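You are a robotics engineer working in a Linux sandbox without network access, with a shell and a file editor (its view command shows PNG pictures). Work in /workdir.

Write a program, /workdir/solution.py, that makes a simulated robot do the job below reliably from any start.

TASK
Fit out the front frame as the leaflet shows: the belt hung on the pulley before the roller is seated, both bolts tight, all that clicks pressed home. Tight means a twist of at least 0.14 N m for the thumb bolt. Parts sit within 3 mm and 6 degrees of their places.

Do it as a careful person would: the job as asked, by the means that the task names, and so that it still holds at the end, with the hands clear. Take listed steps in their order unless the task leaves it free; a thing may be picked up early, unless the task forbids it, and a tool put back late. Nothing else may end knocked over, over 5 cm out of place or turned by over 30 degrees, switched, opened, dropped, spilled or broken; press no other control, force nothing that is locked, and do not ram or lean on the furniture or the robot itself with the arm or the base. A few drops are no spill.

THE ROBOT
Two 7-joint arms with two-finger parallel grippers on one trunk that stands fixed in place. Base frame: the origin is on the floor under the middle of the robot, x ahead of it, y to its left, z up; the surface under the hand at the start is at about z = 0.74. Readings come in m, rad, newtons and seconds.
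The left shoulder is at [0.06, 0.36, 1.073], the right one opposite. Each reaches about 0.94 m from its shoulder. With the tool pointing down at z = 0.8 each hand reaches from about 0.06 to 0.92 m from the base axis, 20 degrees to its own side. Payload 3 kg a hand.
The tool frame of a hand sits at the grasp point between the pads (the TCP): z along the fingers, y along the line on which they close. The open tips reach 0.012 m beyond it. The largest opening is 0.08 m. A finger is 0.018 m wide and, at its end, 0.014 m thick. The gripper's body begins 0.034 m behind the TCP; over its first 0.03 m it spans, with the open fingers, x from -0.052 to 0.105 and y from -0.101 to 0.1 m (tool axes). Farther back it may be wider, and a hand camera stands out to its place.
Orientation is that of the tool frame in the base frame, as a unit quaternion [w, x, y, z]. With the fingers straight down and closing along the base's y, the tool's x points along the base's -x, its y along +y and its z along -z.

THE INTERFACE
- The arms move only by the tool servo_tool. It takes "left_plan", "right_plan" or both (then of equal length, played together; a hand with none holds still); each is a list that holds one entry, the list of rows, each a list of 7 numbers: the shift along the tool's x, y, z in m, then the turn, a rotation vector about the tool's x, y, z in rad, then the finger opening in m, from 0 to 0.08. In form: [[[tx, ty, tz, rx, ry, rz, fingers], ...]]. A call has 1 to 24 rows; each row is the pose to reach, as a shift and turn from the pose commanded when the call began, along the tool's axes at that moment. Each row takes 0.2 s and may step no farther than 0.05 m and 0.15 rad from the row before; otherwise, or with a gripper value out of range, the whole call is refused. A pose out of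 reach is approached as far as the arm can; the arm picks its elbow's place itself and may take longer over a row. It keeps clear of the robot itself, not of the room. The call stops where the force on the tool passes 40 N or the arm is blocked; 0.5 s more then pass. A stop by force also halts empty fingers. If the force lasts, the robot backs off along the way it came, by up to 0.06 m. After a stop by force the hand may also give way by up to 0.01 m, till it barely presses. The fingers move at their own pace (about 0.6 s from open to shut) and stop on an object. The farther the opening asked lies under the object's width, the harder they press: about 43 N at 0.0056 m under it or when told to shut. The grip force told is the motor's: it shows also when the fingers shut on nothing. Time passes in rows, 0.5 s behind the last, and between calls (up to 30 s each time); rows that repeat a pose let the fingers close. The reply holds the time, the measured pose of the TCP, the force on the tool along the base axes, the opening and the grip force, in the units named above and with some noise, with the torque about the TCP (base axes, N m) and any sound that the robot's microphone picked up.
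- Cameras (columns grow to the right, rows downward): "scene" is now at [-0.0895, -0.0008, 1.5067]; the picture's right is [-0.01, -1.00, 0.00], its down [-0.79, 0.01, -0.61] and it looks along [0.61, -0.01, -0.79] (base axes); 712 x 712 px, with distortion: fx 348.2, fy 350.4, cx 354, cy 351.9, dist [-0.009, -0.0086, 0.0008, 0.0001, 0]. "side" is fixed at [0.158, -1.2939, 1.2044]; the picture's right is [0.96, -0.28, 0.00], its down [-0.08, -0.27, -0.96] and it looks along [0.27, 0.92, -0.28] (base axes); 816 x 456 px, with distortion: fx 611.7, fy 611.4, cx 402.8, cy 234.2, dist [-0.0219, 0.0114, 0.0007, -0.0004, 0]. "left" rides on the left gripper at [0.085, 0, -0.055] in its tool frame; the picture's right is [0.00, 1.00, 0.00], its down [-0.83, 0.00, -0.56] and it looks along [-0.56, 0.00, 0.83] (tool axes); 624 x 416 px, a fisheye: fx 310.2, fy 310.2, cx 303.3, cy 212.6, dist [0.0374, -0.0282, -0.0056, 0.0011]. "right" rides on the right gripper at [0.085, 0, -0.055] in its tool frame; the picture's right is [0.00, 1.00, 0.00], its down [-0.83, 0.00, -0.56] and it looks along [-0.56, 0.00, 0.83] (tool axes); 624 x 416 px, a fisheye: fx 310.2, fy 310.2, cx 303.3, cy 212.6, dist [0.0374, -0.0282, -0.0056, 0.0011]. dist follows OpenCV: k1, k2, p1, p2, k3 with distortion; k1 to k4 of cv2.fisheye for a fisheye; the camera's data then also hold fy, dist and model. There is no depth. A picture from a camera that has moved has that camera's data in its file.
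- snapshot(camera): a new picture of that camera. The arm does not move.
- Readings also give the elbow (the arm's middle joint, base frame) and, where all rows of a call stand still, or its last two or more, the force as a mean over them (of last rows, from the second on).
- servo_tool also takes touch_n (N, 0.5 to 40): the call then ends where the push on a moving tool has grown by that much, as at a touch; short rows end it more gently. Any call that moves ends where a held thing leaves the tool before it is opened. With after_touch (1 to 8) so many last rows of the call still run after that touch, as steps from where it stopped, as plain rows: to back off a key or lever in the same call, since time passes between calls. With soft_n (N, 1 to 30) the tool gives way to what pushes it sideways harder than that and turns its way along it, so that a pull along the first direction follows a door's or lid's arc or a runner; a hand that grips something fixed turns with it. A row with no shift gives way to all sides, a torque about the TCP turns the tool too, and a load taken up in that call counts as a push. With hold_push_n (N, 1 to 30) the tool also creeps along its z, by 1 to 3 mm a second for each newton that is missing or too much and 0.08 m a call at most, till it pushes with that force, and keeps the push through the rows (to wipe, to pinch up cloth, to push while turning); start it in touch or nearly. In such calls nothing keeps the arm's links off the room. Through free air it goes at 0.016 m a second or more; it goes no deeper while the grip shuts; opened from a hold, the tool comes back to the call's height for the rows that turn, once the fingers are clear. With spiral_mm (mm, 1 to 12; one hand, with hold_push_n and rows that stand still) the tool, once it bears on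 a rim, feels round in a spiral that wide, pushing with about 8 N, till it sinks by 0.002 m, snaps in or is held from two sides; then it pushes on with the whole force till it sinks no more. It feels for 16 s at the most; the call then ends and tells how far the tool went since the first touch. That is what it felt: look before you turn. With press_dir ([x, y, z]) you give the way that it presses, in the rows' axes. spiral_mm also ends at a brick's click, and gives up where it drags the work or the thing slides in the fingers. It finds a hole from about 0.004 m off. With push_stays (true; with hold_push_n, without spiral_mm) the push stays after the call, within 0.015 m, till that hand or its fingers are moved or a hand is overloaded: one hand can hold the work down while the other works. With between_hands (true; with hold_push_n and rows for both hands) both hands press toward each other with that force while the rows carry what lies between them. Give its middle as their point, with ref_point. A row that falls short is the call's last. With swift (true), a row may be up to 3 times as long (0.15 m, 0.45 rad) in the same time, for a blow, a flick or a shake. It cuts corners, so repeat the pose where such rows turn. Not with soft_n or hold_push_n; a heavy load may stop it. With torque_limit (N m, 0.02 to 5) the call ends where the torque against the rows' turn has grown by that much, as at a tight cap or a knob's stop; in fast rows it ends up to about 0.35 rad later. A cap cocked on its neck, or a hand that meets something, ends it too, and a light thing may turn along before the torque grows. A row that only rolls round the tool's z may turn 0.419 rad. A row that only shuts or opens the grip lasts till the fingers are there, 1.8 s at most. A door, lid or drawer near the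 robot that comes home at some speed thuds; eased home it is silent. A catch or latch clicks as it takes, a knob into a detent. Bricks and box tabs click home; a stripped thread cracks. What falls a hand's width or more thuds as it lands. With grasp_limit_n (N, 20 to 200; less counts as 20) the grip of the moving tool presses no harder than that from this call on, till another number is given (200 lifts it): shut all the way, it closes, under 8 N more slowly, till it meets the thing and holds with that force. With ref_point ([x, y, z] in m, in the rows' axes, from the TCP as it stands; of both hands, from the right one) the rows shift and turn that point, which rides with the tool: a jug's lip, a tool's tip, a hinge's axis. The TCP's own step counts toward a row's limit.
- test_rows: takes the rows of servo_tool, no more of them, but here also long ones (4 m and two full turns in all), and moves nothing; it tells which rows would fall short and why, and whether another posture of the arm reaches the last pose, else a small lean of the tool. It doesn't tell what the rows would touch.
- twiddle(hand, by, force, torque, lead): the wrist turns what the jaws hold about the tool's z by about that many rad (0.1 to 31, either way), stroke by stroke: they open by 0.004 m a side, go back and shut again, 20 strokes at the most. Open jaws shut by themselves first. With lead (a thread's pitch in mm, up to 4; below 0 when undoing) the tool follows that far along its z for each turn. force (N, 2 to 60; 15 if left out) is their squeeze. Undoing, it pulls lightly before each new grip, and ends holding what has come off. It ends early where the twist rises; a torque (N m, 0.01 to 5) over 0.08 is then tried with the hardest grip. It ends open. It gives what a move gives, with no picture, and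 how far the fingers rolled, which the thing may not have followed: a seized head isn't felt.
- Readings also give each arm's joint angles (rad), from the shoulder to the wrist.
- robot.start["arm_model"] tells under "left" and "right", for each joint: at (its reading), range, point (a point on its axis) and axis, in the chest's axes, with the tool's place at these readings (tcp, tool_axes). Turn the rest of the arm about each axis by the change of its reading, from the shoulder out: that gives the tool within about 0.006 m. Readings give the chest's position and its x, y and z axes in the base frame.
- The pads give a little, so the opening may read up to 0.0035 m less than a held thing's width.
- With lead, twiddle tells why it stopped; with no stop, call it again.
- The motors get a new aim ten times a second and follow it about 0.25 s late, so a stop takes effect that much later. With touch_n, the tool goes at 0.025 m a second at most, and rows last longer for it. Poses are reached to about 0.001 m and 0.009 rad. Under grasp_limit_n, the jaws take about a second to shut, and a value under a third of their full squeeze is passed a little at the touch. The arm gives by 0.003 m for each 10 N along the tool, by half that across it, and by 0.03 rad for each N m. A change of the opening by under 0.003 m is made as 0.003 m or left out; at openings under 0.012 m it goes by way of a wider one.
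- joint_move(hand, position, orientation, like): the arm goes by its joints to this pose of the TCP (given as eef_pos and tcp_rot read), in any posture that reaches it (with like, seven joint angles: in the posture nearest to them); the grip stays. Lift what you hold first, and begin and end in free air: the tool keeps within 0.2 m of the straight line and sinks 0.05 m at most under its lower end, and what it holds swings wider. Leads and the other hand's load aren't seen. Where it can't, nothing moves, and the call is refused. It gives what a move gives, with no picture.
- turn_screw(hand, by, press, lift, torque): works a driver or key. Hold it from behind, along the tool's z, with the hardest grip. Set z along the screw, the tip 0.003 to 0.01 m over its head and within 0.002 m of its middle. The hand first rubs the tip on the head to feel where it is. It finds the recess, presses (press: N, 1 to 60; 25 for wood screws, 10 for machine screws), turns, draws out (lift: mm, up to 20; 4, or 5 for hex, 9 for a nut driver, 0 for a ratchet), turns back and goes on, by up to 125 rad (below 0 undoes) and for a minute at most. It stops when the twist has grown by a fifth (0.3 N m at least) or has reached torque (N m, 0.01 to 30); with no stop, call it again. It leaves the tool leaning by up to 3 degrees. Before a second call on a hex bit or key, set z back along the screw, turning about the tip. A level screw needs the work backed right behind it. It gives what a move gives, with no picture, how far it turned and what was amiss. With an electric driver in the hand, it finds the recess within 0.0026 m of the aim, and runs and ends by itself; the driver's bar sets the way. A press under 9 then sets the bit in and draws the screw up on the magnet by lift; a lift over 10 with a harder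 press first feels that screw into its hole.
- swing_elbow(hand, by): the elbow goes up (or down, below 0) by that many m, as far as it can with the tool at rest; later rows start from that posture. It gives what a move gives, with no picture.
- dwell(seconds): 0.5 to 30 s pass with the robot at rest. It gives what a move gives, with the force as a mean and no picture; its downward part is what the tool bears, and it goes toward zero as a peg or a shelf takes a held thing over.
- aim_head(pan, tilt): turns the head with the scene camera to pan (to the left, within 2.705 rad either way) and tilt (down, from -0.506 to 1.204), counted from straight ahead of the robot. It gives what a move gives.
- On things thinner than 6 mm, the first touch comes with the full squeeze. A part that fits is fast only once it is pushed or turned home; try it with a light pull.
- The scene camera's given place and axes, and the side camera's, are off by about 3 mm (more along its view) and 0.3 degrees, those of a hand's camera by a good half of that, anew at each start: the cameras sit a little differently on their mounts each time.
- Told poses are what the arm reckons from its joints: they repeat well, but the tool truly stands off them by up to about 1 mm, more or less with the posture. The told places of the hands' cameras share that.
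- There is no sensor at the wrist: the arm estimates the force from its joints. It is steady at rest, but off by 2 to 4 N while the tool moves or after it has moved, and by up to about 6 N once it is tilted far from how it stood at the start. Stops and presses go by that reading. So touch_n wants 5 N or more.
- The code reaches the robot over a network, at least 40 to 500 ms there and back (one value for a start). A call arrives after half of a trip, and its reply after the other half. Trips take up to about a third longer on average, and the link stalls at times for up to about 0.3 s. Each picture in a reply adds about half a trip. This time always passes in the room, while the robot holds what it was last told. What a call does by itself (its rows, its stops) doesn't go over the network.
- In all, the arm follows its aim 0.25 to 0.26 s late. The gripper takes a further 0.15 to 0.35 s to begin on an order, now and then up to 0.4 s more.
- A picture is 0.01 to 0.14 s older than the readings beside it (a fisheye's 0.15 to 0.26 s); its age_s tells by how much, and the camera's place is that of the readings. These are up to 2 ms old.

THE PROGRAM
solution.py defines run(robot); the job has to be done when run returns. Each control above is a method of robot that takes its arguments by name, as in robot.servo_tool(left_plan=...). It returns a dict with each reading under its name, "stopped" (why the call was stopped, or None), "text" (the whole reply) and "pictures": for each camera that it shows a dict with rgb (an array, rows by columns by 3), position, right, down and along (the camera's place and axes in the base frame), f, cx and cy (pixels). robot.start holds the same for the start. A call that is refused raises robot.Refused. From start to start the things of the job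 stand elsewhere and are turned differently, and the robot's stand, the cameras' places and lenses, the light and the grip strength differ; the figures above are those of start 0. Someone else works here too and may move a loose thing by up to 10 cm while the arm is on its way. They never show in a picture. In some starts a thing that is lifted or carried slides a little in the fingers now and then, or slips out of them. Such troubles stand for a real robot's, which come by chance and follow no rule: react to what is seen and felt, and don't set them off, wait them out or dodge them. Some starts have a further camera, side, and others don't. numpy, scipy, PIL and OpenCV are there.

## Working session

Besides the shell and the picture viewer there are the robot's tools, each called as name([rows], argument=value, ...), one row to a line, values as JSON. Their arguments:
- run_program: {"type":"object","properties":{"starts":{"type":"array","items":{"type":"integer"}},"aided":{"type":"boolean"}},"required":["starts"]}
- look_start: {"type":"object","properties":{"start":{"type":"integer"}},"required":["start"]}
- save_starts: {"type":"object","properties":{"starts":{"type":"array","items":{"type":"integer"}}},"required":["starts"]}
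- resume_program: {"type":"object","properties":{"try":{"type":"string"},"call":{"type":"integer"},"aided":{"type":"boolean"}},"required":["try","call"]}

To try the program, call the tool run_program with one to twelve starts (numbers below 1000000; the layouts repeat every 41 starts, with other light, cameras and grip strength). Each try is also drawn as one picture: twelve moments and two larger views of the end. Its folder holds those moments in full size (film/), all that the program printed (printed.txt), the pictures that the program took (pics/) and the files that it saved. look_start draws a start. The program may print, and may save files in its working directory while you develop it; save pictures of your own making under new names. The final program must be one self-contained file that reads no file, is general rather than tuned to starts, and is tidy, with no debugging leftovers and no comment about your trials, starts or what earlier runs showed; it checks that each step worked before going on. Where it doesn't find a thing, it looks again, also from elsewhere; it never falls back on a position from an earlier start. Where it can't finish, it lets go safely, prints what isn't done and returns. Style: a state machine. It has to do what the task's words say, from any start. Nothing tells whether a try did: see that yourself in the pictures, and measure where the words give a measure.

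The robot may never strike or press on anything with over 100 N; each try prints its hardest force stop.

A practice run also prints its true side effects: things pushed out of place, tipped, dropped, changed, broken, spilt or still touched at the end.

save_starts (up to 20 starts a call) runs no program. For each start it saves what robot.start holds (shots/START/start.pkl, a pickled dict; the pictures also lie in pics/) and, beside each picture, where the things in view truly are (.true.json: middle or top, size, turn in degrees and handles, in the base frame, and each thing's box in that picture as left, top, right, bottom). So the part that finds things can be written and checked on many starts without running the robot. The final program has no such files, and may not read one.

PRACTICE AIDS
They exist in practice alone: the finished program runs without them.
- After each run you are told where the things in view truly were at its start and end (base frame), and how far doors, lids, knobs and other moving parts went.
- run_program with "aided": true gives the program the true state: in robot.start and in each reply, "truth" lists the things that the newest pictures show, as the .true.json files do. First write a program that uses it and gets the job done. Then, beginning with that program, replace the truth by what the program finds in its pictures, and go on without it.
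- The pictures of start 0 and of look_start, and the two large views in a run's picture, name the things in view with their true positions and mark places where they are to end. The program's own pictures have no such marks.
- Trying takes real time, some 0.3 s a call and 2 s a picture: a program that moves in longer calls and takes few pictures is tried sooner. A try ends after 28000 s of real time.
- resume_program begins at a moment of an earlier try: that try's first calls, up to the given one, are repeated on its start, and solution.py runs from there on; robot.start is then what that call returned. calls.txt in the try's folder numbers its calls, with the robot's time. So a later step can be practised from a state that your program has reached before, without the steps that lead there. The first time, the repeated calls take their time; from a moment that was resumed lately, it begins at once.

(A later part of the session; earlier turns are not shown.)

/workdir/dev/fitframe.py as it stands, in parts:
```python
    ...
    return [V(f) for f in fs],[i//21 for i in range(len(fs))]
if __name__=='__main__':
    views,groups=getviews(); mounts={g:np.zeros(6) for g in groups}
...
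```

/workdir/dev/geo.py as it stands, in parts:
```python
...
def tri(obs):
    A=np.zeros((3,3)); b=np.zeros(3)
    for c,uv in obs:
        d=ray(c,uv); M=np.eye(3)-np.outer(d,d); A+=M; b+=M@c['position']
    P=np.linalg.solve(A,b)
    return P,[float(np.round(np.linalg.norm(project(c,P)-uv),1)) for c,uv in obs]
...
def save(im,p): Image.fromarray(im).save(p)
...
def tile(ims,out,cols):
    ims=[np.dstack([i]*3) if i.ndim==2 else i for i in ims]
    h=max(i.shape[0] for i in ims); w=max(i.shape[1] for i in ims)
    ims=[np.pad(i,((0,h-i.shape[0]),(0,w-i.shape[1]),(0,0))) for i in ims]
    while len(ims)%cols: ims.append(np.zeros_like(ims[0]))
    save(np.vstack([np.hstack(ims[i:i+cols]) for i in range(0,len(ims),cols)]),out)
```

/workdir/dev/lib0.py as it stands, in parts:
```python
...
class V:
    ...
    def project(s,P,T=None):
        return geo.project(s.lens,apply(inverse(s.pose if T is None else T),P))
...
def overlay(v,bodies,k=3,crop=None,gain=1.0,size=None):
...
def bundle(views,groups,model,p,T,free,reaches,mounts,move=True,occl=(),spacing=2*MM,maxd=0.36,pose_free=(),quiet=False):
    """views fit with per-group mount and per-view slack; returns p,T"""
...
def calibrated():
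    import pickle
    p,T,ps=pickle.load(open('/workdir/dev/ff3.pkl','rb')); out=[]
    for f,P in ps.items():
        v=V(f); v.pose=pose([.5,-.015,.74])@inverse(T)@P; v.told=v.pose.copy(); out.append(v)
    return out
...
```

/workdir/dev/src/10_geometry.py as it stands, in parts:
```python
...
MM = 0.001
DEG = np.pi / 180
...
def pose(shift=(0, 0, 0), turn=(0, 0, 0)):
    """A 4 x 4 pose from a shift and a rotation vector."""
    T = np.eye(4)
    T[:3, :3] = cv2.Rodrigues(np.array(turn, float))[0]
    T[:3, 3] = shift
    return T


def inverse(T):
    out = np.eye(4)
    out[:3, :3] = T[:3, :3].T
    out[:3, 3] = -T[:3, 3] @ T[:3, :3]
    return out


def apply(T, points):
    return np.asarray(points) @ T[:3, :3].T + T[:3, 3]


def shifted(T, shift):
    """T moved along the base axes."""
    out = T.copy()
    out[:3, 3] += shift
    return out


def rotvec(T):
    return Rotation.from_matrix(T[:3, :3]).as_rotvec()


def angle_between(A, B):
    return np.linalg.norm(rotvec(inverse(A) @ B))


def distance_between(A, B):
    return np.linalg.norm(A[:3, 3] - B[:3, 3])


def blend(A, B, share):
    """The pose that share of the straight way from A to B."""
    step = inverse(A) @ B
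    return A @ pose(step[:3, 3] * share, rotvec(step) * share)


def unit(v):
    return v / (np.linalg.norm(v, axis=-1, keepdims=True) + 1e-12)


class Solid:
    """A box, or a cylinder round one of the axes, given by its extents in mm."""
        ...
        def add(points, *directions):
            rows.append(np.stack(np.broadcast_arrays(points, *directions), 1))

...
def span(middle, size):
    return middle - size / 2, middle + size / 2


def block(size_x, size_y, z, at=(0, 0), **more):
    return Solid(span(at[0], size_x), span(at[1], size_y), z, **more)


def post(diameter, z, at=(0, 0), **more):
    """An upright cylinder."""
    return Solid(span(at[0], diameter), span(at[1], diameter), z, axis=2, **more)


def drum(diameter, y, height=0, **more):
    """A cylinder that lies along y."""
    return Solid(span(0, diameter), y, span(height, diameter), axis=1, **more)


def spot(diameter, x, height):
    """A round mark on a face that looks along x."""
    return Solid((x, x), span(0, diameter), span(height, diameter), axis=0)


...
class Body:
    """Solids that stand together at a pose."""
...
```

View /tmp/a.png

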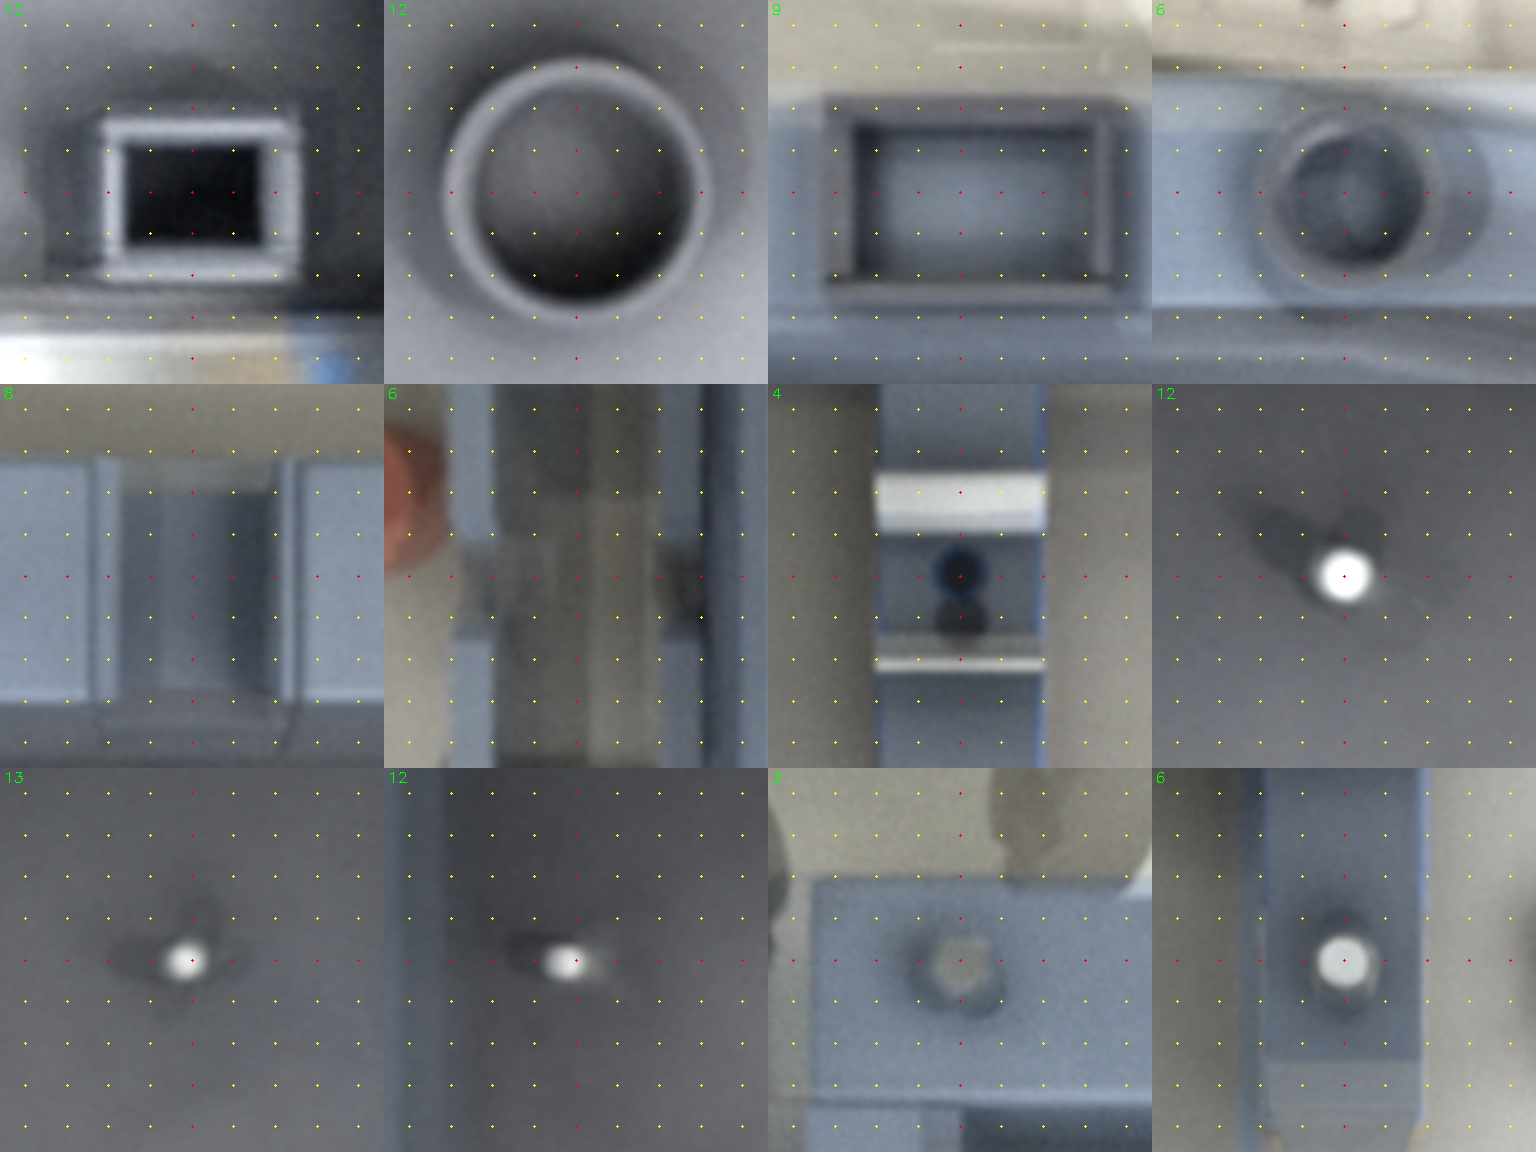

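```bash
cd /workdir/dev; export OMP_NUM_THREADS=1 OPENBLAS_NUM_THREADS=1; cat > fp.py <<'E'
from lib0 import *
import sys
vs=calibrated(); T0=pose([.5,-.015,.74])
def P(x,y,yaw,z=0.74): return pose([x,y,z],[0,0,(yaw+90)*DEG])
def G(p): return type('o',(),p)
def S(n,k,x,y):
    v=[v for v in vs if '004_start1' in v.name and '/%03d_'%n in v.name][0]
    c=dict(v.c,position=v.pose[:3,3],right=v.pose[:3,0],down=v.pose[:3,1],along=v.pose[:3,2])
    return (c,(623-(x-530*(k%3))/0.85,415-(y-353*(k//3))/0.85))
np.set_printoptions(precision=4,suppress=True)
if 0:
  print('sens top',geo.tri([S(43,5,1160,503),S(41,4,763,471),S(38,3,364,625),S(36,2,1416,155)]))
  print('brk top',geo.tri([S(43,5,1176,566),S(41,4,741,515),S(38,3,311,677),S(36,2,1418,202)]))
  print('sw top',geo.tri([S(93,5,1498,612),S(91,4,898,533),S(88,3,299,684),S(86,2,1267,243)]))
M={
'swsock':(T0,dict(x=99,y=118,w=24,l=34,iw=19,il=29,z=76),lambda g:[block(g.w,g.l,(70,g.z),(g.x,g.y)),block(g.iw,g.il,(g.z,g.z),(g.x,g.y))],()),
'brsock':(T0,dict(x=99,y=59,w=21,iw=17,z=76),lambda g:[post(g.w,(70,g.z),(g.x,g.y)),post(g.iw,(g.z,g.z),(g.x,g.y))],()),
'module':(P(.31,.373,-93),dict(w=52,l=110,h=3,bw=46,bl=78,bh=17,fw=2,fl=76,fp=6.5,fh=30,hd=6,hy=47),lambda g:[block(g.w,g.l,(0,g.h)),block(g.bw,g.bl,(g.h,g.bh))]+[block(g.fw,g.fl,(g.bh,g.fh),(k*g.fp,0)) for k in np.arange(-3.5,4)]+[post(g.hd,(g.h,g.h),(0,s*g.hy)) for s in (-1,1)],(0,1,5)),
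'cap':(P(.373,.358,-90),dict(d=25,h=36,i=20),lambda g:[post(g.d,(0,g.h)),post(g.i,(g.h,g.h))],(0,1)),
'pad':(P(.608,.353,-90),dict(d=32,h=4,d2=24,h2=18,i=7.5),lambda g:[post(g.d,(0,g.h)),post(g.d2,(g.h,g.h2)),post(g.i,(g.h2,g.h2))],(0,1)),
'sensor':(P(.349,-.277,-65),dict(w=12,l=16,h=36,e=4,ez=27),lambda g:[block(g.w,g.l,(0,g.h)),spot(g.e,-g.w/2,g.ez)],(0,1,5)),
'breaker':(P(.309,-.280,-90),dict(d=16,h=20,d2=10,h2=26),lambda g:[post(g.d,(0,g.h)),post(g.d2,(g.h,g.h2))],(0,1)),
'switch':(P(.272,.240,-15),dict(w=18,l=28,h=14,w2=13,l2=22,h2=18),lambda g:[block(g.w,g.l,(0,g.h)),block(g.w2,g.l2,(g.h,g.h2))],(0,1,5)),
'grommet':(P(.35,.251,34),dict(l=31,w=18,h=21,L=37,W=28,H=22,e=7,ez=10),lambda g:[block(g.l,g.w,(0,g.h))]+[Solid((s*g.l/2,s*g.L/2),span(0,g.W),(0,g.H)) for s in (-1,1)]+[spot(g.e,s*g.L/2,g.ez) for s in (-1,1)],(0,1,5)),
'wheel':(P(.44,.39,-90),dict(d=50,w=16,z=29,a=8,l=29,sx=46,sy=42,sz=4,r0=15,r1=23,ry=30,rz=9),lambda g:[drum(g.d,span(0,g.w),g.z),drum(g.a,span(0,g.l),g.z),block(g.sx,g.sy,(0,g.sz))]+[Solid((s*g.r0,s*g.r1),span(0,g.ry),(g.sz,g.rz)) for s in (-1,1)],(0,1)),
'hood':(P(.452,.305,-101),dict(l=63,w=36,h=28),lambda g:[block(g.l,g.w,(0,g.h))],(0,1,5)),
'bolt':(P(.525,-.42,-90),dict(d=24,z0=31,z1=43,w=34,h=20),lambda g:[post(g.d,(g.z0,g.z1)),block(g.w,g.w,(0,g.h))],(0,1)),
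'bumper':(P(.63,-.318,-90),dict(d=28,h=16,d2=24,h2=20),lambda g:[post(g.d,(0,g.h)),post(g.d2,(g.h,g.h2))],(0,1)),
'cushion':(P(.433,-.281,-90),dict(d=26,h=14),lambda g:[post(g.d,(0,g.h))],(0,1)),
'belt':(P(.319,-.423,-90),dict(d=100,i=93,h=9),lambda g:[post(g.d,(0,g.h)),post(g.i,(g.h,g.h))],(0,1)),
'roller':(P(.313,-.015,-90,.813),dict(d=40,y1=182,p0=-152,p1=-155,p2=-170,p3=-173,pd=72,gd=64,hd=30,hy=-180,sd=12,fy=199,ey=223,fw=14,fh=8,ho=8,hoy=210,cl=240,cw=56,ch=5,u0=100,u1=114,uw=46,uh=60),
 lambda g:[drum(g.d,(g.p0,g.y1)),drum(g.pd,(g.p0,g.p1)),drum(g.gd,(g.p1,g.p2)),drum(g.pd,(g.p2,g.p3)),drum(g.hd,(g.p3,g.hy)),drum(g.sd,(-g.fy,g.fy)),block(g.cw,g.cl,(-73,-73+g.ch))]+[q for s in (-1,1) for q in (Solid(span(0,g.fw),(s*g.fy,s*g.ey),span(0,g.fh)),post(g.ho,(g.fh/2,g.fh/2),(0,s*g.hoy)),Solid(span(0,g.uw),(s*g.u0,s*g.u1),(-73+g.ch,-73+g.uh)))],(0,1,2)),
}
def go(names,out='/tmp/a.png',size=(260,220),n=3,cols=6,reach=[5,4,3,3,2.5,2,2,2]):
  ims=[]
  for k in names:
    T,p,m,pf=M[k]; mod=lambda p:m(G(p)); c=apply(T,mod(p)[0].centre)
    def okv(v,c):
        u=v.project(c).astype(int); return np.linalg.norm(v.pose[:3,3]-c)<0.27 and 20<=u[0]<604 and 20<=u[1]<396 and v.mask[u[1],u[0]]
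    cs=[c] if k!='roller' else [c+[0,.17,0],c+[0,-.19,0]]
    use=[v for v in vs if any(okv(v,c) for c in cs) and (k not in('cap','grommet') or '004_s' in v.name)]
    if pf: p,T=bundle(use,[0]*len(use),mod,p,T,[],[7,5,4,3],{0:np.zeros(6)},False,pose_free=pf,quiet=True)
    p,T=bundle(use,[0]*len(use),mod,p,T,list(p),reach,{0:np.zeros(6)},False,pose_free=pf,quiet=True,spacing=1.5*MM)
    print(k,len(use),np.round(T[:3,3]*1000,1),round(rotvec(T)[2]/DEG-90,1),{a:round(float(b),1) for a,b in p.items()})
    for c in cs:
      use.sort(key=lambda v:np.linalg.norm(v.pose[:3,3]-c)+('005_s' in v.name)+(not okv(v,c)))
      sz=min(max(s.half.max() for s in mod(p)),0.06)
      for v in use[:n]: ims.append(overlay(v,[Body(mod(p),T)],min(8,size[1]*0.3/(sz*310/np.linalg.norm(v.pose[:3,3]-c))),c,1.4,size))
  tile(ims,out,cols)
if __name__=='__main__': go(list(M)[:-1],size=(260,190))
E
python3 fp.py
```

```text
swsock 16 [500. -15. 740.] -90.0 {'x': 99.6, 'y': 118.7, 'w': 24.8, 'l': 32.1, 'iw': 20.3, 'il': 30.3, 'z': 75.9}
brsock 7 [500. -15. 740.] -90.0 {'x': 99.1, 'y': 59.5, 'w': 21.6, 'iw': 17.2, 'z': 76.6}
module 6 [310.2 373.3 740. ] -92.8 {'w': 50.5, 'l': 110.5, 'h': 1.8, 'bw': 43.3, 'bl': 76.3, 'bh': 23.8, 'fw': 1.6, 'fl': 76.9, 'fp': 6.2, 'fh': 30.4, 'hd': 6.8, 'hy': 47.2}
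cap 5 [373.6 358.2 740. ] -90.0 {'d': 24.3, 'h': 36.4, 'i': 19.2}
pad 8 [607.4 352.2 740. ] -90.0 {'d': 31.5, 'h': 1.5, 'd2': 23.5, 'h2': 18.2, 'i': 8.0}
sensor 12 [ 349.1 -280.3  740. ] -58.8 {'w': 11.2, 'l': 15.6, 'h': 36.8, 'e': 2.6, 'ez': 31.3}
breaker 9 [ 310.  -280.9  740. ] -90.0 {'d': 14.8, 'h': 19.0, 'd2': 10.2, 'h2': 28.1}
switch 6 [276.3 240.6 740. ] -19.6 {'w': 17.3, 'l': 24.6, 'h': 16.8, 'w2': 13.9, 'l2': 24.7, 'h2': 19.8}
grommet 5 [350.2 250.5 740. ] 34.1 {'l': 31.5, 'w': 17.4, 'h': 22.6, 'L': 37.0, 'W': 27.2, 'H': 21.4, 'e': 6.9, 'ez': 10.2}
wheel 12 [440.  389.9 740. ] -90.0 {'d': 49.1, 'w': 15.0, 'z': 29.7, 'a': 7.1, 'l': 28.3, 'sx': 47.5, 'sy': 43.2, 'sz': 3.9, 'r0': 14.3, 'r1': 21.9, 'ry': 32.7, 'rz': 9.1}
hood 12 [451.6 304.8 740. ] -100.4 {'l': 62.1, 'w': 36.0, 'h': 27.8}
bolt 8 [ 524.7 -420.1  740. ] -90.0 {'d': 23.8, 'z0': 30.5, 'z1': 42.8, 'w': 32.3, 'h': 19.3}
bumper 6 [ 630.1 -317.4  740. ] -90.0 {'d': 27.7, 'h': 13.9, 'd2': 24.3, 'h2': 17.7}
cushion 15 [ 432.5 -280.5  740. ] -90.0 {'d': 25.4, 'h': 13.8}
belt 6 [ 318.9 -422.5  740. ] -90.0 {'d': 99.5, 'i': 93.1, 'h': 9.4}
```

View /tmp/a.png

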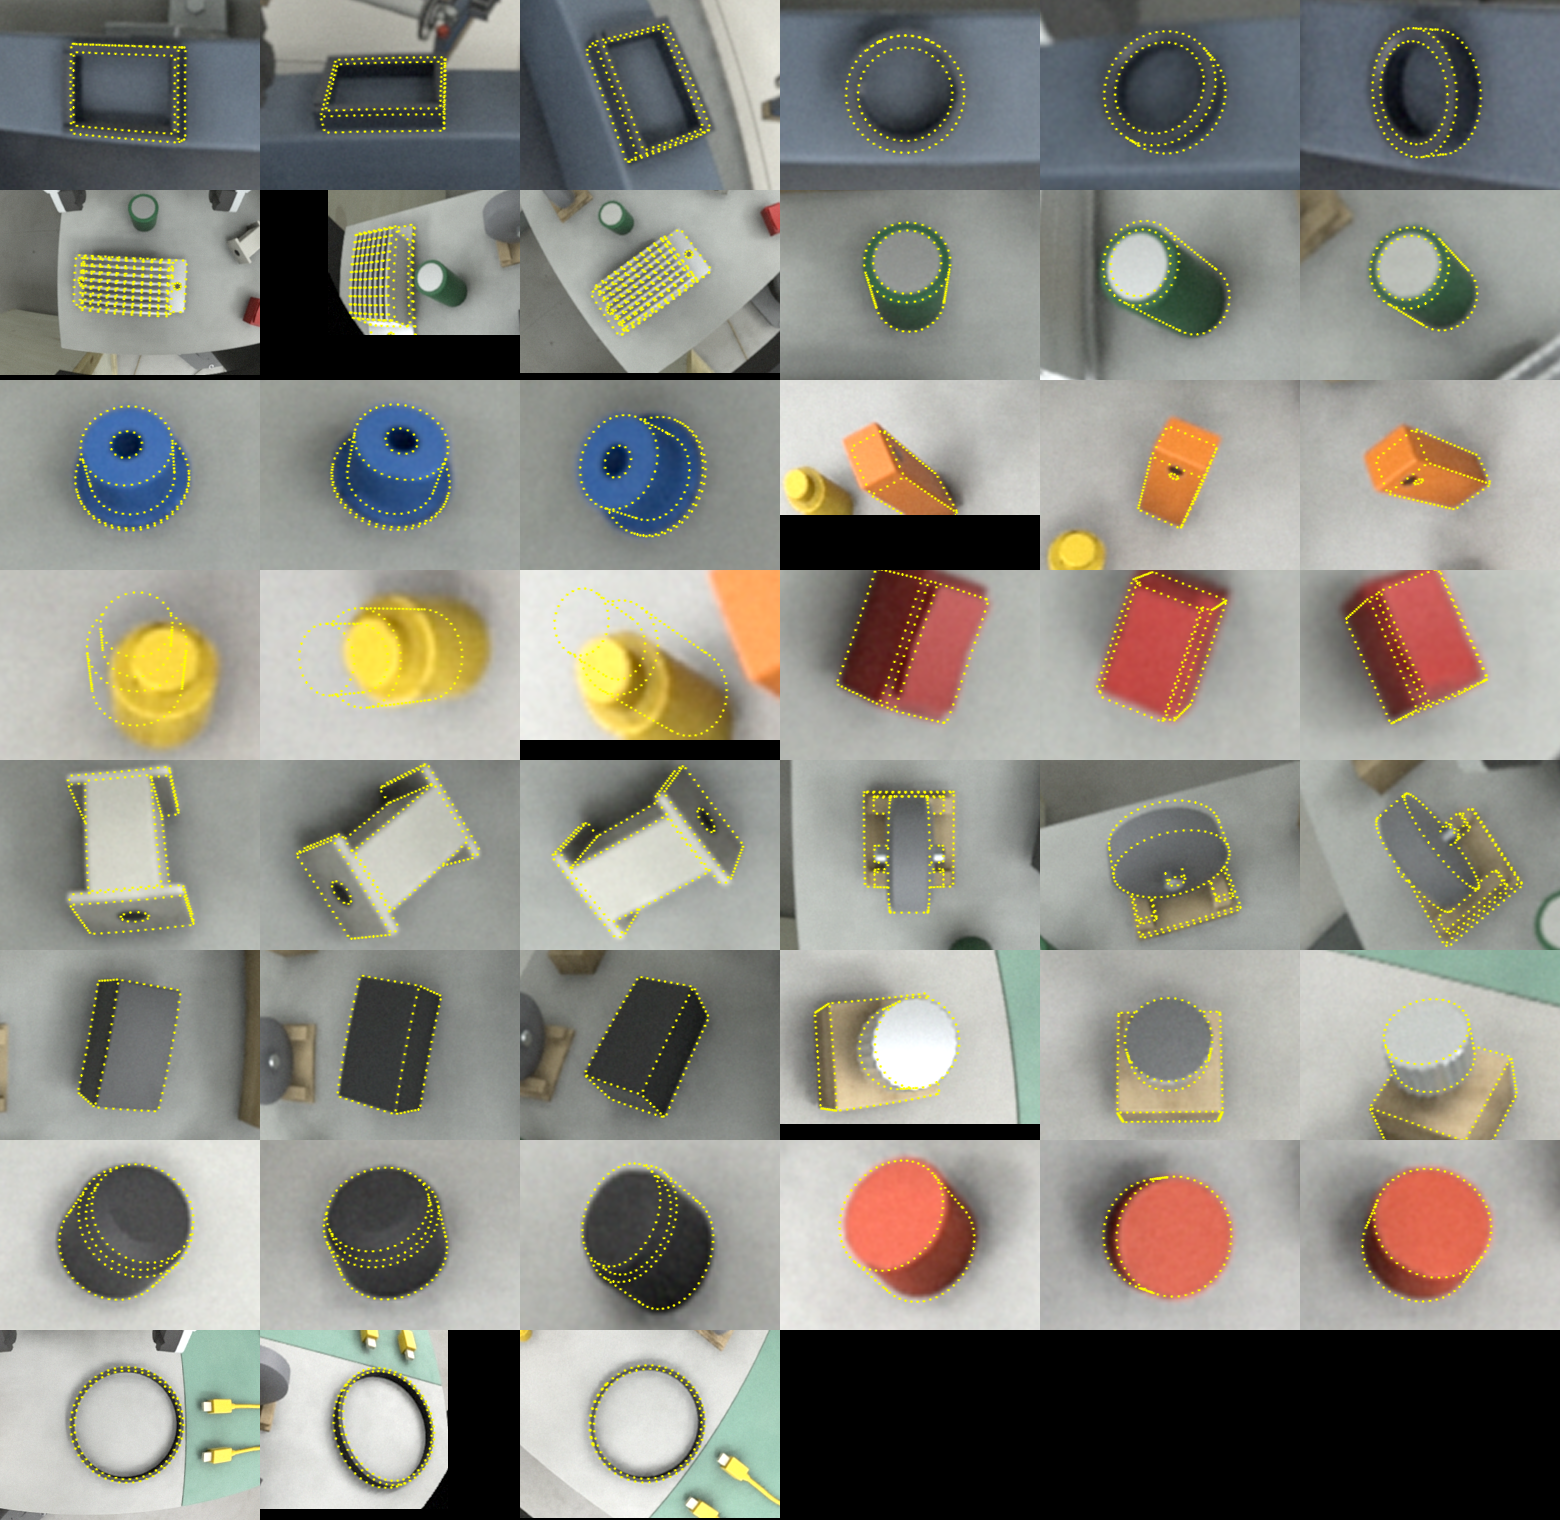

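```bash
cd /workdir/dev; export OMP_NUM_THREADS=1 OPENBLAS_NUM_THREADS=1; python3 - <<'E'
from fp import *
def re(k,T=None,**kw):
    a=M[k]; a[1].update(kw); M[k]=(a[0] if T is None else T,)+a[1:]
re('sensor',P(.349,-.2803,-58.8),h=41,e=4,ez=33)
re('breaker',P(.3075,-.2835,-90),d=15,h=20,h2=25,d2=9)
re('switch',P(.276,.2395,-19),w=18,l=27,h=15,w2=14,l2=23,h2=20)
re('bumper',h=17,h2=20,d2=22)
re('pad',h=4)
re('swsock',y=118,l=35,il=28.5,iw=19,x=99.5,z=76.5)
go(['swsock','sensor','breaker','switch','bumper','pad'],size=(260,200),n=3,reach=[3,3,2,2,2,2])
go(['roller'],'/tmp/b.png',size=(520,330),n=3,cols=3)
from PIL import Image
save(np.vstack([np.array(Image.open(f)) for f in ('/tmp/a.png','/tmp/b.png')]),'/tmp/a.png')
E
```

```text
swsock 16 [500. -15. 740.] -90.0 {'x': 99.7, 'y': 118.6, 'w': 24.8, 'l': 36.3, 'iw': 18.5, 'il': 29.7, 'z': 76.4}
sensor 10 [ 349.  -280.4  740. ] -58.1 {'w': 11.4, 'l': 15.5, 'h': 42.0, 'e': 4.0, 'ez': 35.0}
breaker 8 [ 308.8 -285.1  740. ] -90.0 {'d': 14.4, 'h': 20.1, 'd2': 9.5, 'h2': 24.1}
switch 7 [277.6 240.1 740. ] -19.8 {'w': 17.2, 'l': 27.5, 'h': 17.0, 'w2': 14.1, 'l2': 21.8, 'h2': 20.0}
bumper 6 [ 630.  -317.5  740. ] -90.0 {'d': 27.4, 'h': 15.6, 'd2': 23.4, 'h2': 18.2}
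pad 8 [607.5 352.2 740. ] -90.0 {'d': 31.7, 'h': 1.9, 'd2': 23.5, 'h2': 18.1, 'i': 7.9}
roller 12 [313.5 -14.9 813.4] -90.0 {'d': 41.2, 'y1': 181.9, 'p0': -155.1, 'p1': -155.2, 'p2': -171.4, 'p3': -173.9, 'pd': 71.6, 'gd': 62.8, 'hd': 31.1, 'hy': -181.8, 'sd': 13.5, 'fy': 199.0, 'ey': 222.8, 'fw': 14.1, 'fh': 7.9, 'ho': 7.2, 'hoy': 210.2, 'cl': 236.1, 'cw': 59.6, 'ch': 1.9, 'u0': 103.0, 'u1': 111.6, 'uw': 45.1, 'uh': 58.8}
```

View /tmp/a.png

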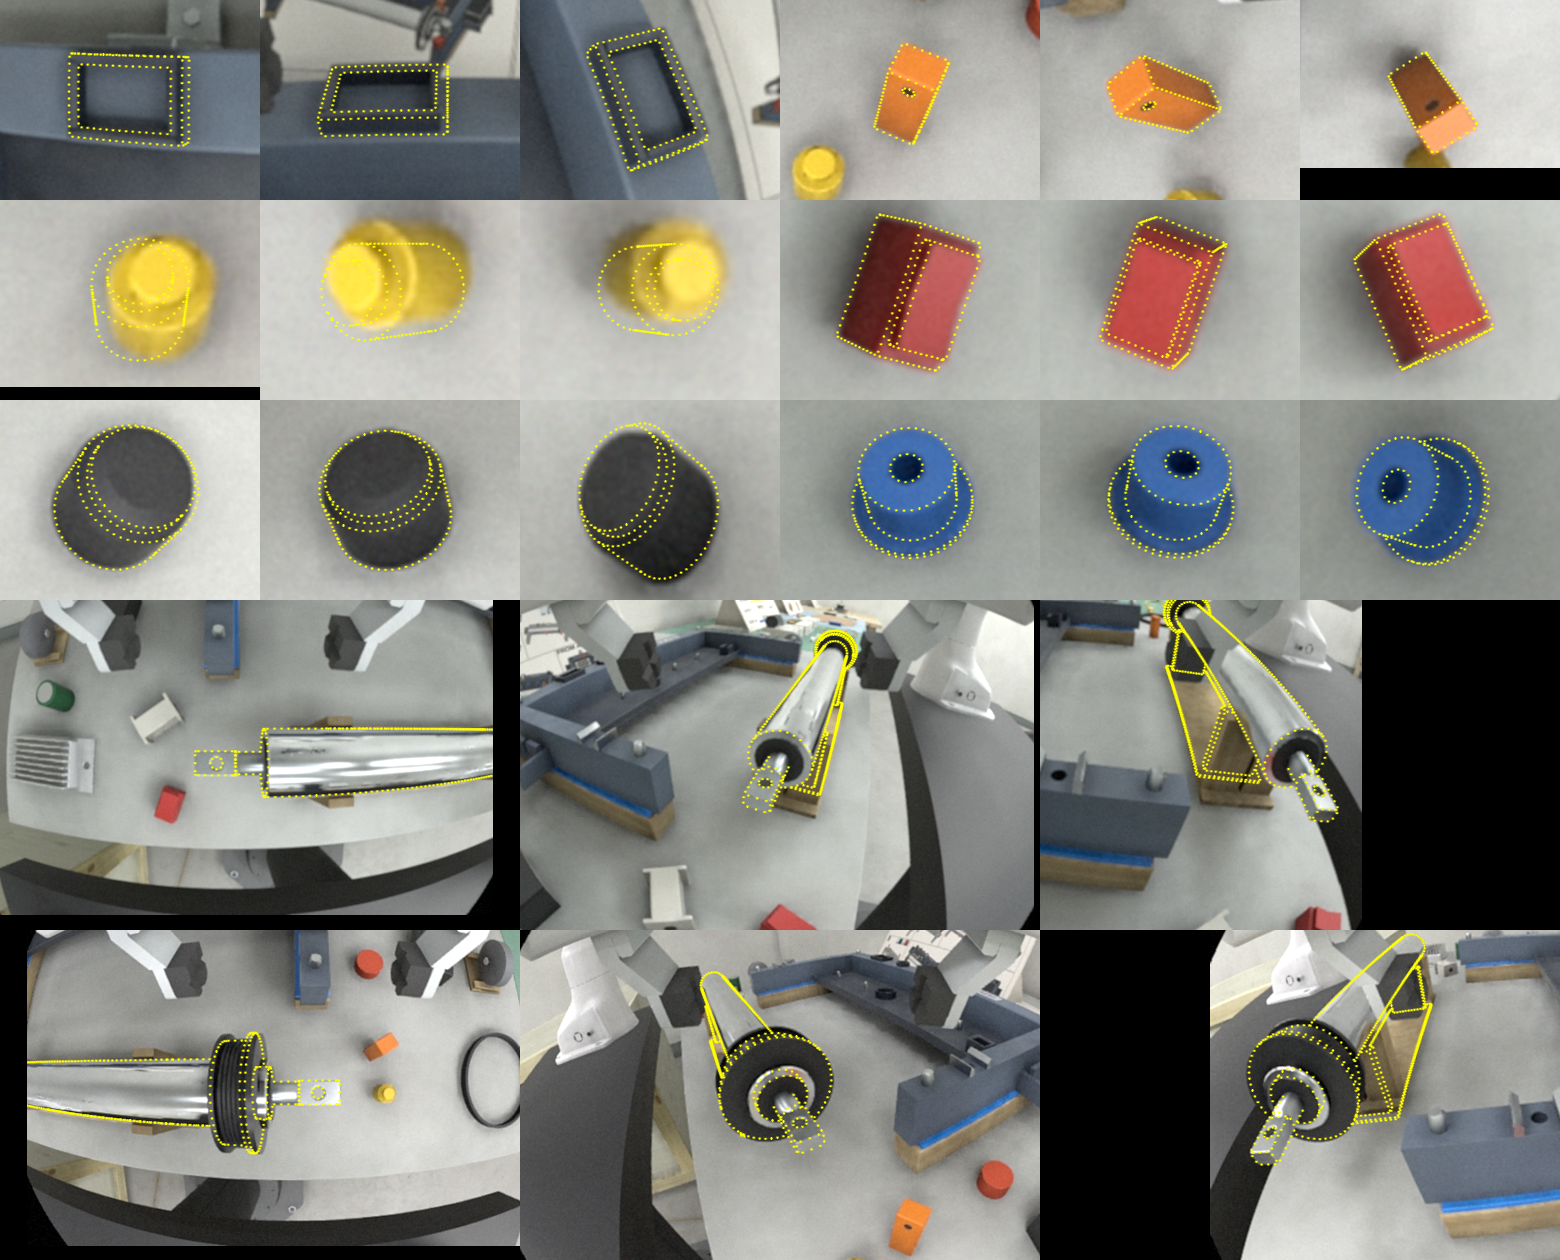

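```bash
cd /workdir/dev
cat > src/40_hand.py <<'E'


# ------------------------------------------------------------------ arms

DOWN = pose(turn=np.pi * Y)
FULL_OPENING = 0.08
FAST, CARRY, SLOW, CREEP = 0.045, 0.03, 0.01, 0.003     # the longest row, in m


def tool_pose(place, yaw=0.0, lean=0.0):
    """The tool pointing down, then leaning so that the fingers point ahead, then turned by yaw."""
    return pose(place, yaw * Z) @ pose(turn=-lean * Y) @ DOWN


class Hand:
    """One arm with its gripper and its camera."""

    def __init__(self, robot, side, readings):
        self.robot, self.side, self.readings = robot, side, readings
        self.outward = 1 if side == "left" else -1
        self.shoulder = np.add(readings["chest position"], readings["arm_model"][side]["point"][0])
        self.opening = FULL_OPENING
        self.aim = self.pose
        self.aim_checks = 1

    @property
    def pose(self):
        w, x, y, z = self.readings[self.side + "_tcp_rot"]
        return pose(self.readings[self.side + "_eef_pos"], Rotation.from_quat([x, y, z, w]).as_rotvec())

    @property
    def width(self):
        return self.readings[self.side + "_width"]

    @property
    def force(self):
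        return np.array(self.readings[self.side + "_wrist_force"])

    def call(self, control, **arguments):
        reply = getattr(self.robot, control)(**arguments)
        self.readings.update(reply)
        return reply

    def lose_aim(self):
        """After a call that moved by itself, only the reading tells what is commanded."""
        self.aim, self.aim_checks = self.pose, 0

    def wrist_turn(self, T):
        """Yaw of the tool against the arm's own direction, counted inward, and the tool's swing off plumb."""
        axis = np.cross(-Z, T[:3, 2])
        swing = unit(axis) * np.arctan2(np.linalg.norm(axis), -T[2, 2])
        wrist = apply(T, -0.2 * Z) - self.shoulder
        heading = np.arctan2(wrist[1], wrist[0])
        yaw = rotvec(pose(turn=-swing) @ T @ DOWN)[2]
        turn = (-self.outward * (yaw - heading) + 135 * DEG) % (2 * np.pi) - 135 * DEG
        return turn, heading, swing

    def between(self, A, B, shares):
        """Poses on the straight way from A to B, turning the way round that the wrist allows."""
        ends = []
        for T in (A, B):
            turn, heading, swing = self.wrist_turn(T)
            ends.append(np.r_[T[:3, 3], swing, heading - self.outward * turn])
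        states = [ends[0] + share * (ends[1] - ends[0]) for share in shares]
        return [pose(s[:3], s[3:6]) @ pose(turn=s[6] * Z) @ DOWN for s in states]

    def glide(self, A, B, pace):
        """Row poses from A to B that set off and arrive gently."""
        marks = self.between(A, B, np.linspace(0, 1, 5))
        turn = 4 * max(angle_between(a, b) for a, b in zip(marks, marks[1:]))
        count = int(np.ceil(max(distance_between(A, B) / pace, turn / 0.13, 0.01)))
        steps = np.convolve(np.ones(count), np.ones(3 if pace > SLOW else 2))
        return self.between(A, B, np.cumsum(steps) / steps.sum())

    def plan(self, poses):
        steps = [inverse(self.aim) @ T for T in poses]
        rows = [[*map(float, s[:3, 3]), *map(float, rotvec(s)), float(self.opening)] for s in steps]
        return {self.side + "_plan": [rows]}

    def follow(self, poses, free=True, **options):
        """Play row poses. In free air each arrival also refines what is known of the commanded pose."""
        for first in range(0, len(poses), 22):
            chunk = poses[first:first + 22]
            reply = self.call("servo_tool", **self.plan(chunk), **options)
            self.aim = chunk[-1]
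            astray = distance_between(self.aim, self.pose) > 4 * MM or angle_between(self.aim, self.pose) > 2 * DEG
            if reply["stopped"] or "hold_push_n" in options or "soft_n" in options or (free and astray):
                self.lose_aim()
            if reply["stopped"]:
                return reply
        if free:
            self.aim_checks += 1
            self.aim = blend(self.aim, self.pose, max(1 / self.aim_checks, 0.2))
        return reply

    def move(self, *targets, pace=FAST, opening=None, **options):
        if opening is not None:
            self.opening = min(opening, FULL_OPENING)
        poses = [T for A, B in zip((self.aim,) + targets, targets) for T in self.glide(A, B, pace)]
        return self.follow(poses + [targets[-1]], **options)

    def reaches(self, *targets):
        """Whether the arm can pass through all these poses in turn."""
        poses = []
        for A, B in zip((self.aim,) + targets, targets):
            middle, = self.between(A, B, [0.5])
            count = 1 + int(2 * angle_between(A, middle) / 0.8)
            poses += self.between(A, B, np.arange(1, count + 1) / count)
        try:
            return "short" not in self.robot.test_rows(**self.plan(poses))["text"]
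        except self.robot.Refused:
            return False

    def set_fingers(self, opening, **options):
        self.opening = min(opening, FULL_OPENING)
        return self.follow([self.aim] * 5, free=False, **options)

    def push_down(self, newtons, rows=8, **options):
        down = [float(v) for v in -self.aim[2, :3]]
        return self.follow([self.aim] * rows, free=False, hold_push_n=newtons, press_dir=down, **options)
E
cat > exp_head.py <<'E'

import re
BORING=re.compile(r'^(clock|left_|right_|chest|head|left joints|right joints|taken)')
F0=pose([.5,-.015,.74])
def rep(h,tag,r):
    extra=[l for l in r['text'].split('\n') if not BORING.match(l)]
    print(f"{tag:14s} t={h.readings['clock']:.0f} p={np.round(apply(inverse(F0),h.pose[:3,3])/MM,1)} F={h.force} w={h.width/MM:.1f}", '|'.join(extra)[:230])
def truth(h,name,near):
    r=h.call('snapshot',camera='scene')
    ts=[t for t in r['truth'] if name in t['name']]
    if ts:
        t=min(ts,key=lambda t:np.linalg.norm(np.array(t['centre'])-near)); print('   TRUE',t['name'],np.round((np.array(t['centre'])-F0[:3,3])/MM),t['yaw'],t['tilt'],t['foot_top_z'])
def P(x,y,yaw,z=0.74): return pose([x,y,z],[0,0,(yaw+90)*DEG])
def high(T,z=0.9): return shifted(T,(z-T[2,3])*Z)
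E
cat src/10_geometry.py src/40_hand.py exp_head.py > ../solution.py; cat >> ../solution.py <<'E'
def run(robot):
    rd=dict(robot.start); L=Hand(robot,'left',rd); R=Hand(robot,'right',rd)
    def park(h): h.move(high(h.aim,0.95),tool_pose([.42,.38*h.outward,1.0]))
    park(L); park(R)
    def job(h,name,T,seat,gyaw,gz,w,rim,off=(0,0),rnd=False,short=0,py=0):
        g=tool_pose([0,0,gz*MM],gyaw*DEG)
        G=T@g; S=F0@pose(np.array(seat)*MM+[off[0]*MM,off[1]*MM,0],py*DEG*Z)@g
        h.move(high(h.aim),high(G),shifted(G,.04*Z),opening=(w+14)*MM); h.move(G,pace=SLOW)
        rep(h,name+' grip',h.set_fingers(0))
        h.move(high(G),high(S),shifted(S,(rim+15)*MM*Z),pace=CARRY)
        rep(h,' above',h.move(shifted(S,(rim+3)*MM*Z),pace=CREEP))
        print('   seat z',seat[2]+gz)
        r=h.move(shifted(S,(short or -3)*MM*Z),pace=0.002,free=False,touch_n=6); rep(h,' down',r)
        if not short:
            if h.pose[2,3]-S[2,3]>(rim-3)*MM: rep(h,' spiral',h.push_down(12,spiral_mm=4))
            rep(h,' push12',h.push_down(12)); rep(h,' push28',h.push_down(28))
        h.move(h.aim,free=False,pace=CREEP)
        rep(h,' open',h.set_fingers((w+7)*MM))
        h.move(high(h.aim),pace=CARRY); truth(h,name,S[:3,3])
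    job(L,'module',P(.3102,.3733,-92.8),(42,130.5,34),-90,31,44,13)
    job(L,'capacitor',P(.3734,.358,-90),(42,30,34),0,32,25,11,off=(1.5,0))
    job(L,'pad',P(.6077,.3526,-90),(48,-40,34),0,16,24,13,off=(1.5,0))
    park(L)
    job(R,'pad',P(.642,-.425,-90),(48,-110,34),0,16,24,13)
    job(R,'sensor',P(.349,-.2804,-58.1),(15.5,-166,34),0,42,16,17)
    park(R)
E
```

```text
(no output)
```

run_program(starts=[1], aided=true)

```text
start 1: the program crashed; ended at 12 s after 4 calls; force stops 0; side effects: none; picture: runs/006_start1/film.png
truly, at the start (base frame, m): drive roller middle [0.313, -0.015, 0.813], turned -90.0 degrees; ribbed belt middle [0.319, -0.423, 0.744], turned -81.0 degrees; frame wheel middle [0.44, 0.39, 0.769], turned -90.0 degrees; motor pad middle [0.608, 0.353, 0.749], turned -114.0 degrees; frame wheel middle [0.44, -0.42, 0.769], turned -90.0 degrees; motor pad middle [0.642, -0.425, 0.749], turned -117.0 degrees; finned power module middle [0.31, 0.373, 0.755], turned -93.0 degrees; capacitor middle [0.373, 0.358, 0.758], turned -92.0 degrees; cord grommet middle [0.35, 0.251, 0.751], turned 34.0 degrees; wheel hood middle [0.452, 0.305, 0.754], turned -101.0 degrees; deck cushion middle [0.549, 0.284, 0.747], turned -88.0 degrees; corner bumper middle [0.599, 0.272, 0.75], turned -60.0 degrees; thumb bolt middle [0.525, 0.39, 0.763], turned -90.0 degrees; wheel hood middle [0.452, -0.349, 0.754], turned -103.0 degrees; deck cushion middle [0.433, -0.281, 0.747], turned -85.0 degrees; corner bumper middle [0.63, -0.318, 0.75], turned -76.0 degrees
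truly, at the end (base frame, m): drive roller middle [0.313, -0.015, 0.813], turned -90.0 degrees; ribbed belt middle [0.319, -0.423, 0.744], turned -81.0 degrees; frame wheel middle [0.44, 0.39, 0.769], turned -90.0 degrees; motor pad middle [0.608, 0.353, 0.749], turned -114.0 degrees; frame wheel middle [0.44, -0.42, 0.769], turned -90.0 degrees; motor pad middle [0.642, -0.425, 0.749], turned -117.0 degrees; finned power module middle [0.31, 0.373, 0.755], turned -93.0 degrees; capacitor middle [0.373, 0.358, 0.758], turned -92.0 degrees; cord grommet middle [0.35, 0.251, 0.751], turned 34.0 degrees; wheel hood middle [0.452, 0.305, 0.754], turned -101.0 degrees; deck cushion middle [0.549, 0.284, 0.747], turned -88.0 degrees; corner bumper middle [0.599, 0.272, 0.75], turned -60.0 degrees; thumb bolt middle [0.525, 0.39, 0.763], turned -90.0 degrees; wheel hood middle [0.452, -0.349, 0.754], turned -103.0 degrees; deck cushion middle [0.433, -0.281, 0.747], turned -85.0 degrees; corner bumper middle [0.63, -0.318, 0.75], turned -76.0 degrees
Traceback (most recent call last):
  File "solution.py", line 356, in run
    job(L,'module',P(.3102,.3733,-92.8),(42,130.5,34),-90,31,44,13)
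    ~~~^^^^^^^^^^^^^^^^^^^^^^^^^^^^^^^^^^^^^^^^^^^^^^^^^^^^^^^^^^^^
  File "solution.py", line 344, in job
    h.move(high(h.aim),high(G),shifted(G,.04*Z),opening=(w+14)*MM); h.move(G,pace=SLOW)
    ~~~~~~^^^^^^^^^^^^^^^^^^^^^^^^^^^^^^^^^^^^^^^^^^^^^^^^^^^^^^^^
  File "solution.py", line 302, in move
    return self.follow(poses + [targets[-1]], **options)
           ~~~~~~~~~~~^^^^^^^^^^^^^^^^^^^^^^^^^^^^^^^^^^
  File "solution.py", line 286, in follow
    reply = self.call("servo_tool", **self.plan(chunk), **options)
  File "solution.py", line 242, in call
    reply = getattr(self.robot, control)(**arguments)
Refused: row 1 steps farther than a row can; nothing moved
```

```bash
cd /workdir/dev; python3 - <<'E'
s=open('src/40_hand.py').read()
a=s.index("    def follow("); b=s.index("    def move(")
s=s[:a]+'''    def follow(self, poses, free=True, **options):
        """Play row poses. In free air each arrival also refines what is known of the commanded pose."""
        while poses:
            count = len(poses) if len(poses) <= 24 else 22
            chunk, poses = poses[:count], poses[count:]
            reply = self.call("servo_tool", **self.plan(chunk + chunk[-1:] * (2 if poses else 0)), **options)
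            self.aim = chunk[-1]
            if free and (distance_between(self.aim, self.pose) > 5 * MM or angle_between(self.aim, self.pose) > 2.5 * DEG):
                print("astray", distance_between(self.aim, self.pose), angle_between(self.aim, self.pose), self.aim[:3, 3], reply["text"][-200:])  #DBG
                reply["stopped"] = reply["stopped"] or "fell short"
            if reply["stopped"] or "hold_push_n" in options or "soft_n" in options:
                self.lose_aim()
            if reply["stopped"]:
                return reply
        if free:
            self.aim_checks += 1
            self.aim = blend(self.aim, self.pose, max(1 / self.aim_checks, 0.2))
        return reply

'''+s[b:]
s=s.replace("poses + [targets[-1]], **options","poses + [targets[-1]] * 2, **options")
open('src/40_hand.py','w').write(s)
t=open('../solution.py').read(); open('exp1.py','w').write(t[t.index('def run(robot)'):])
E
cat src/10_geometry.py src/40_hand.py exp_head.py exp1.py > ../solution.py
```

```text
(no output)
```

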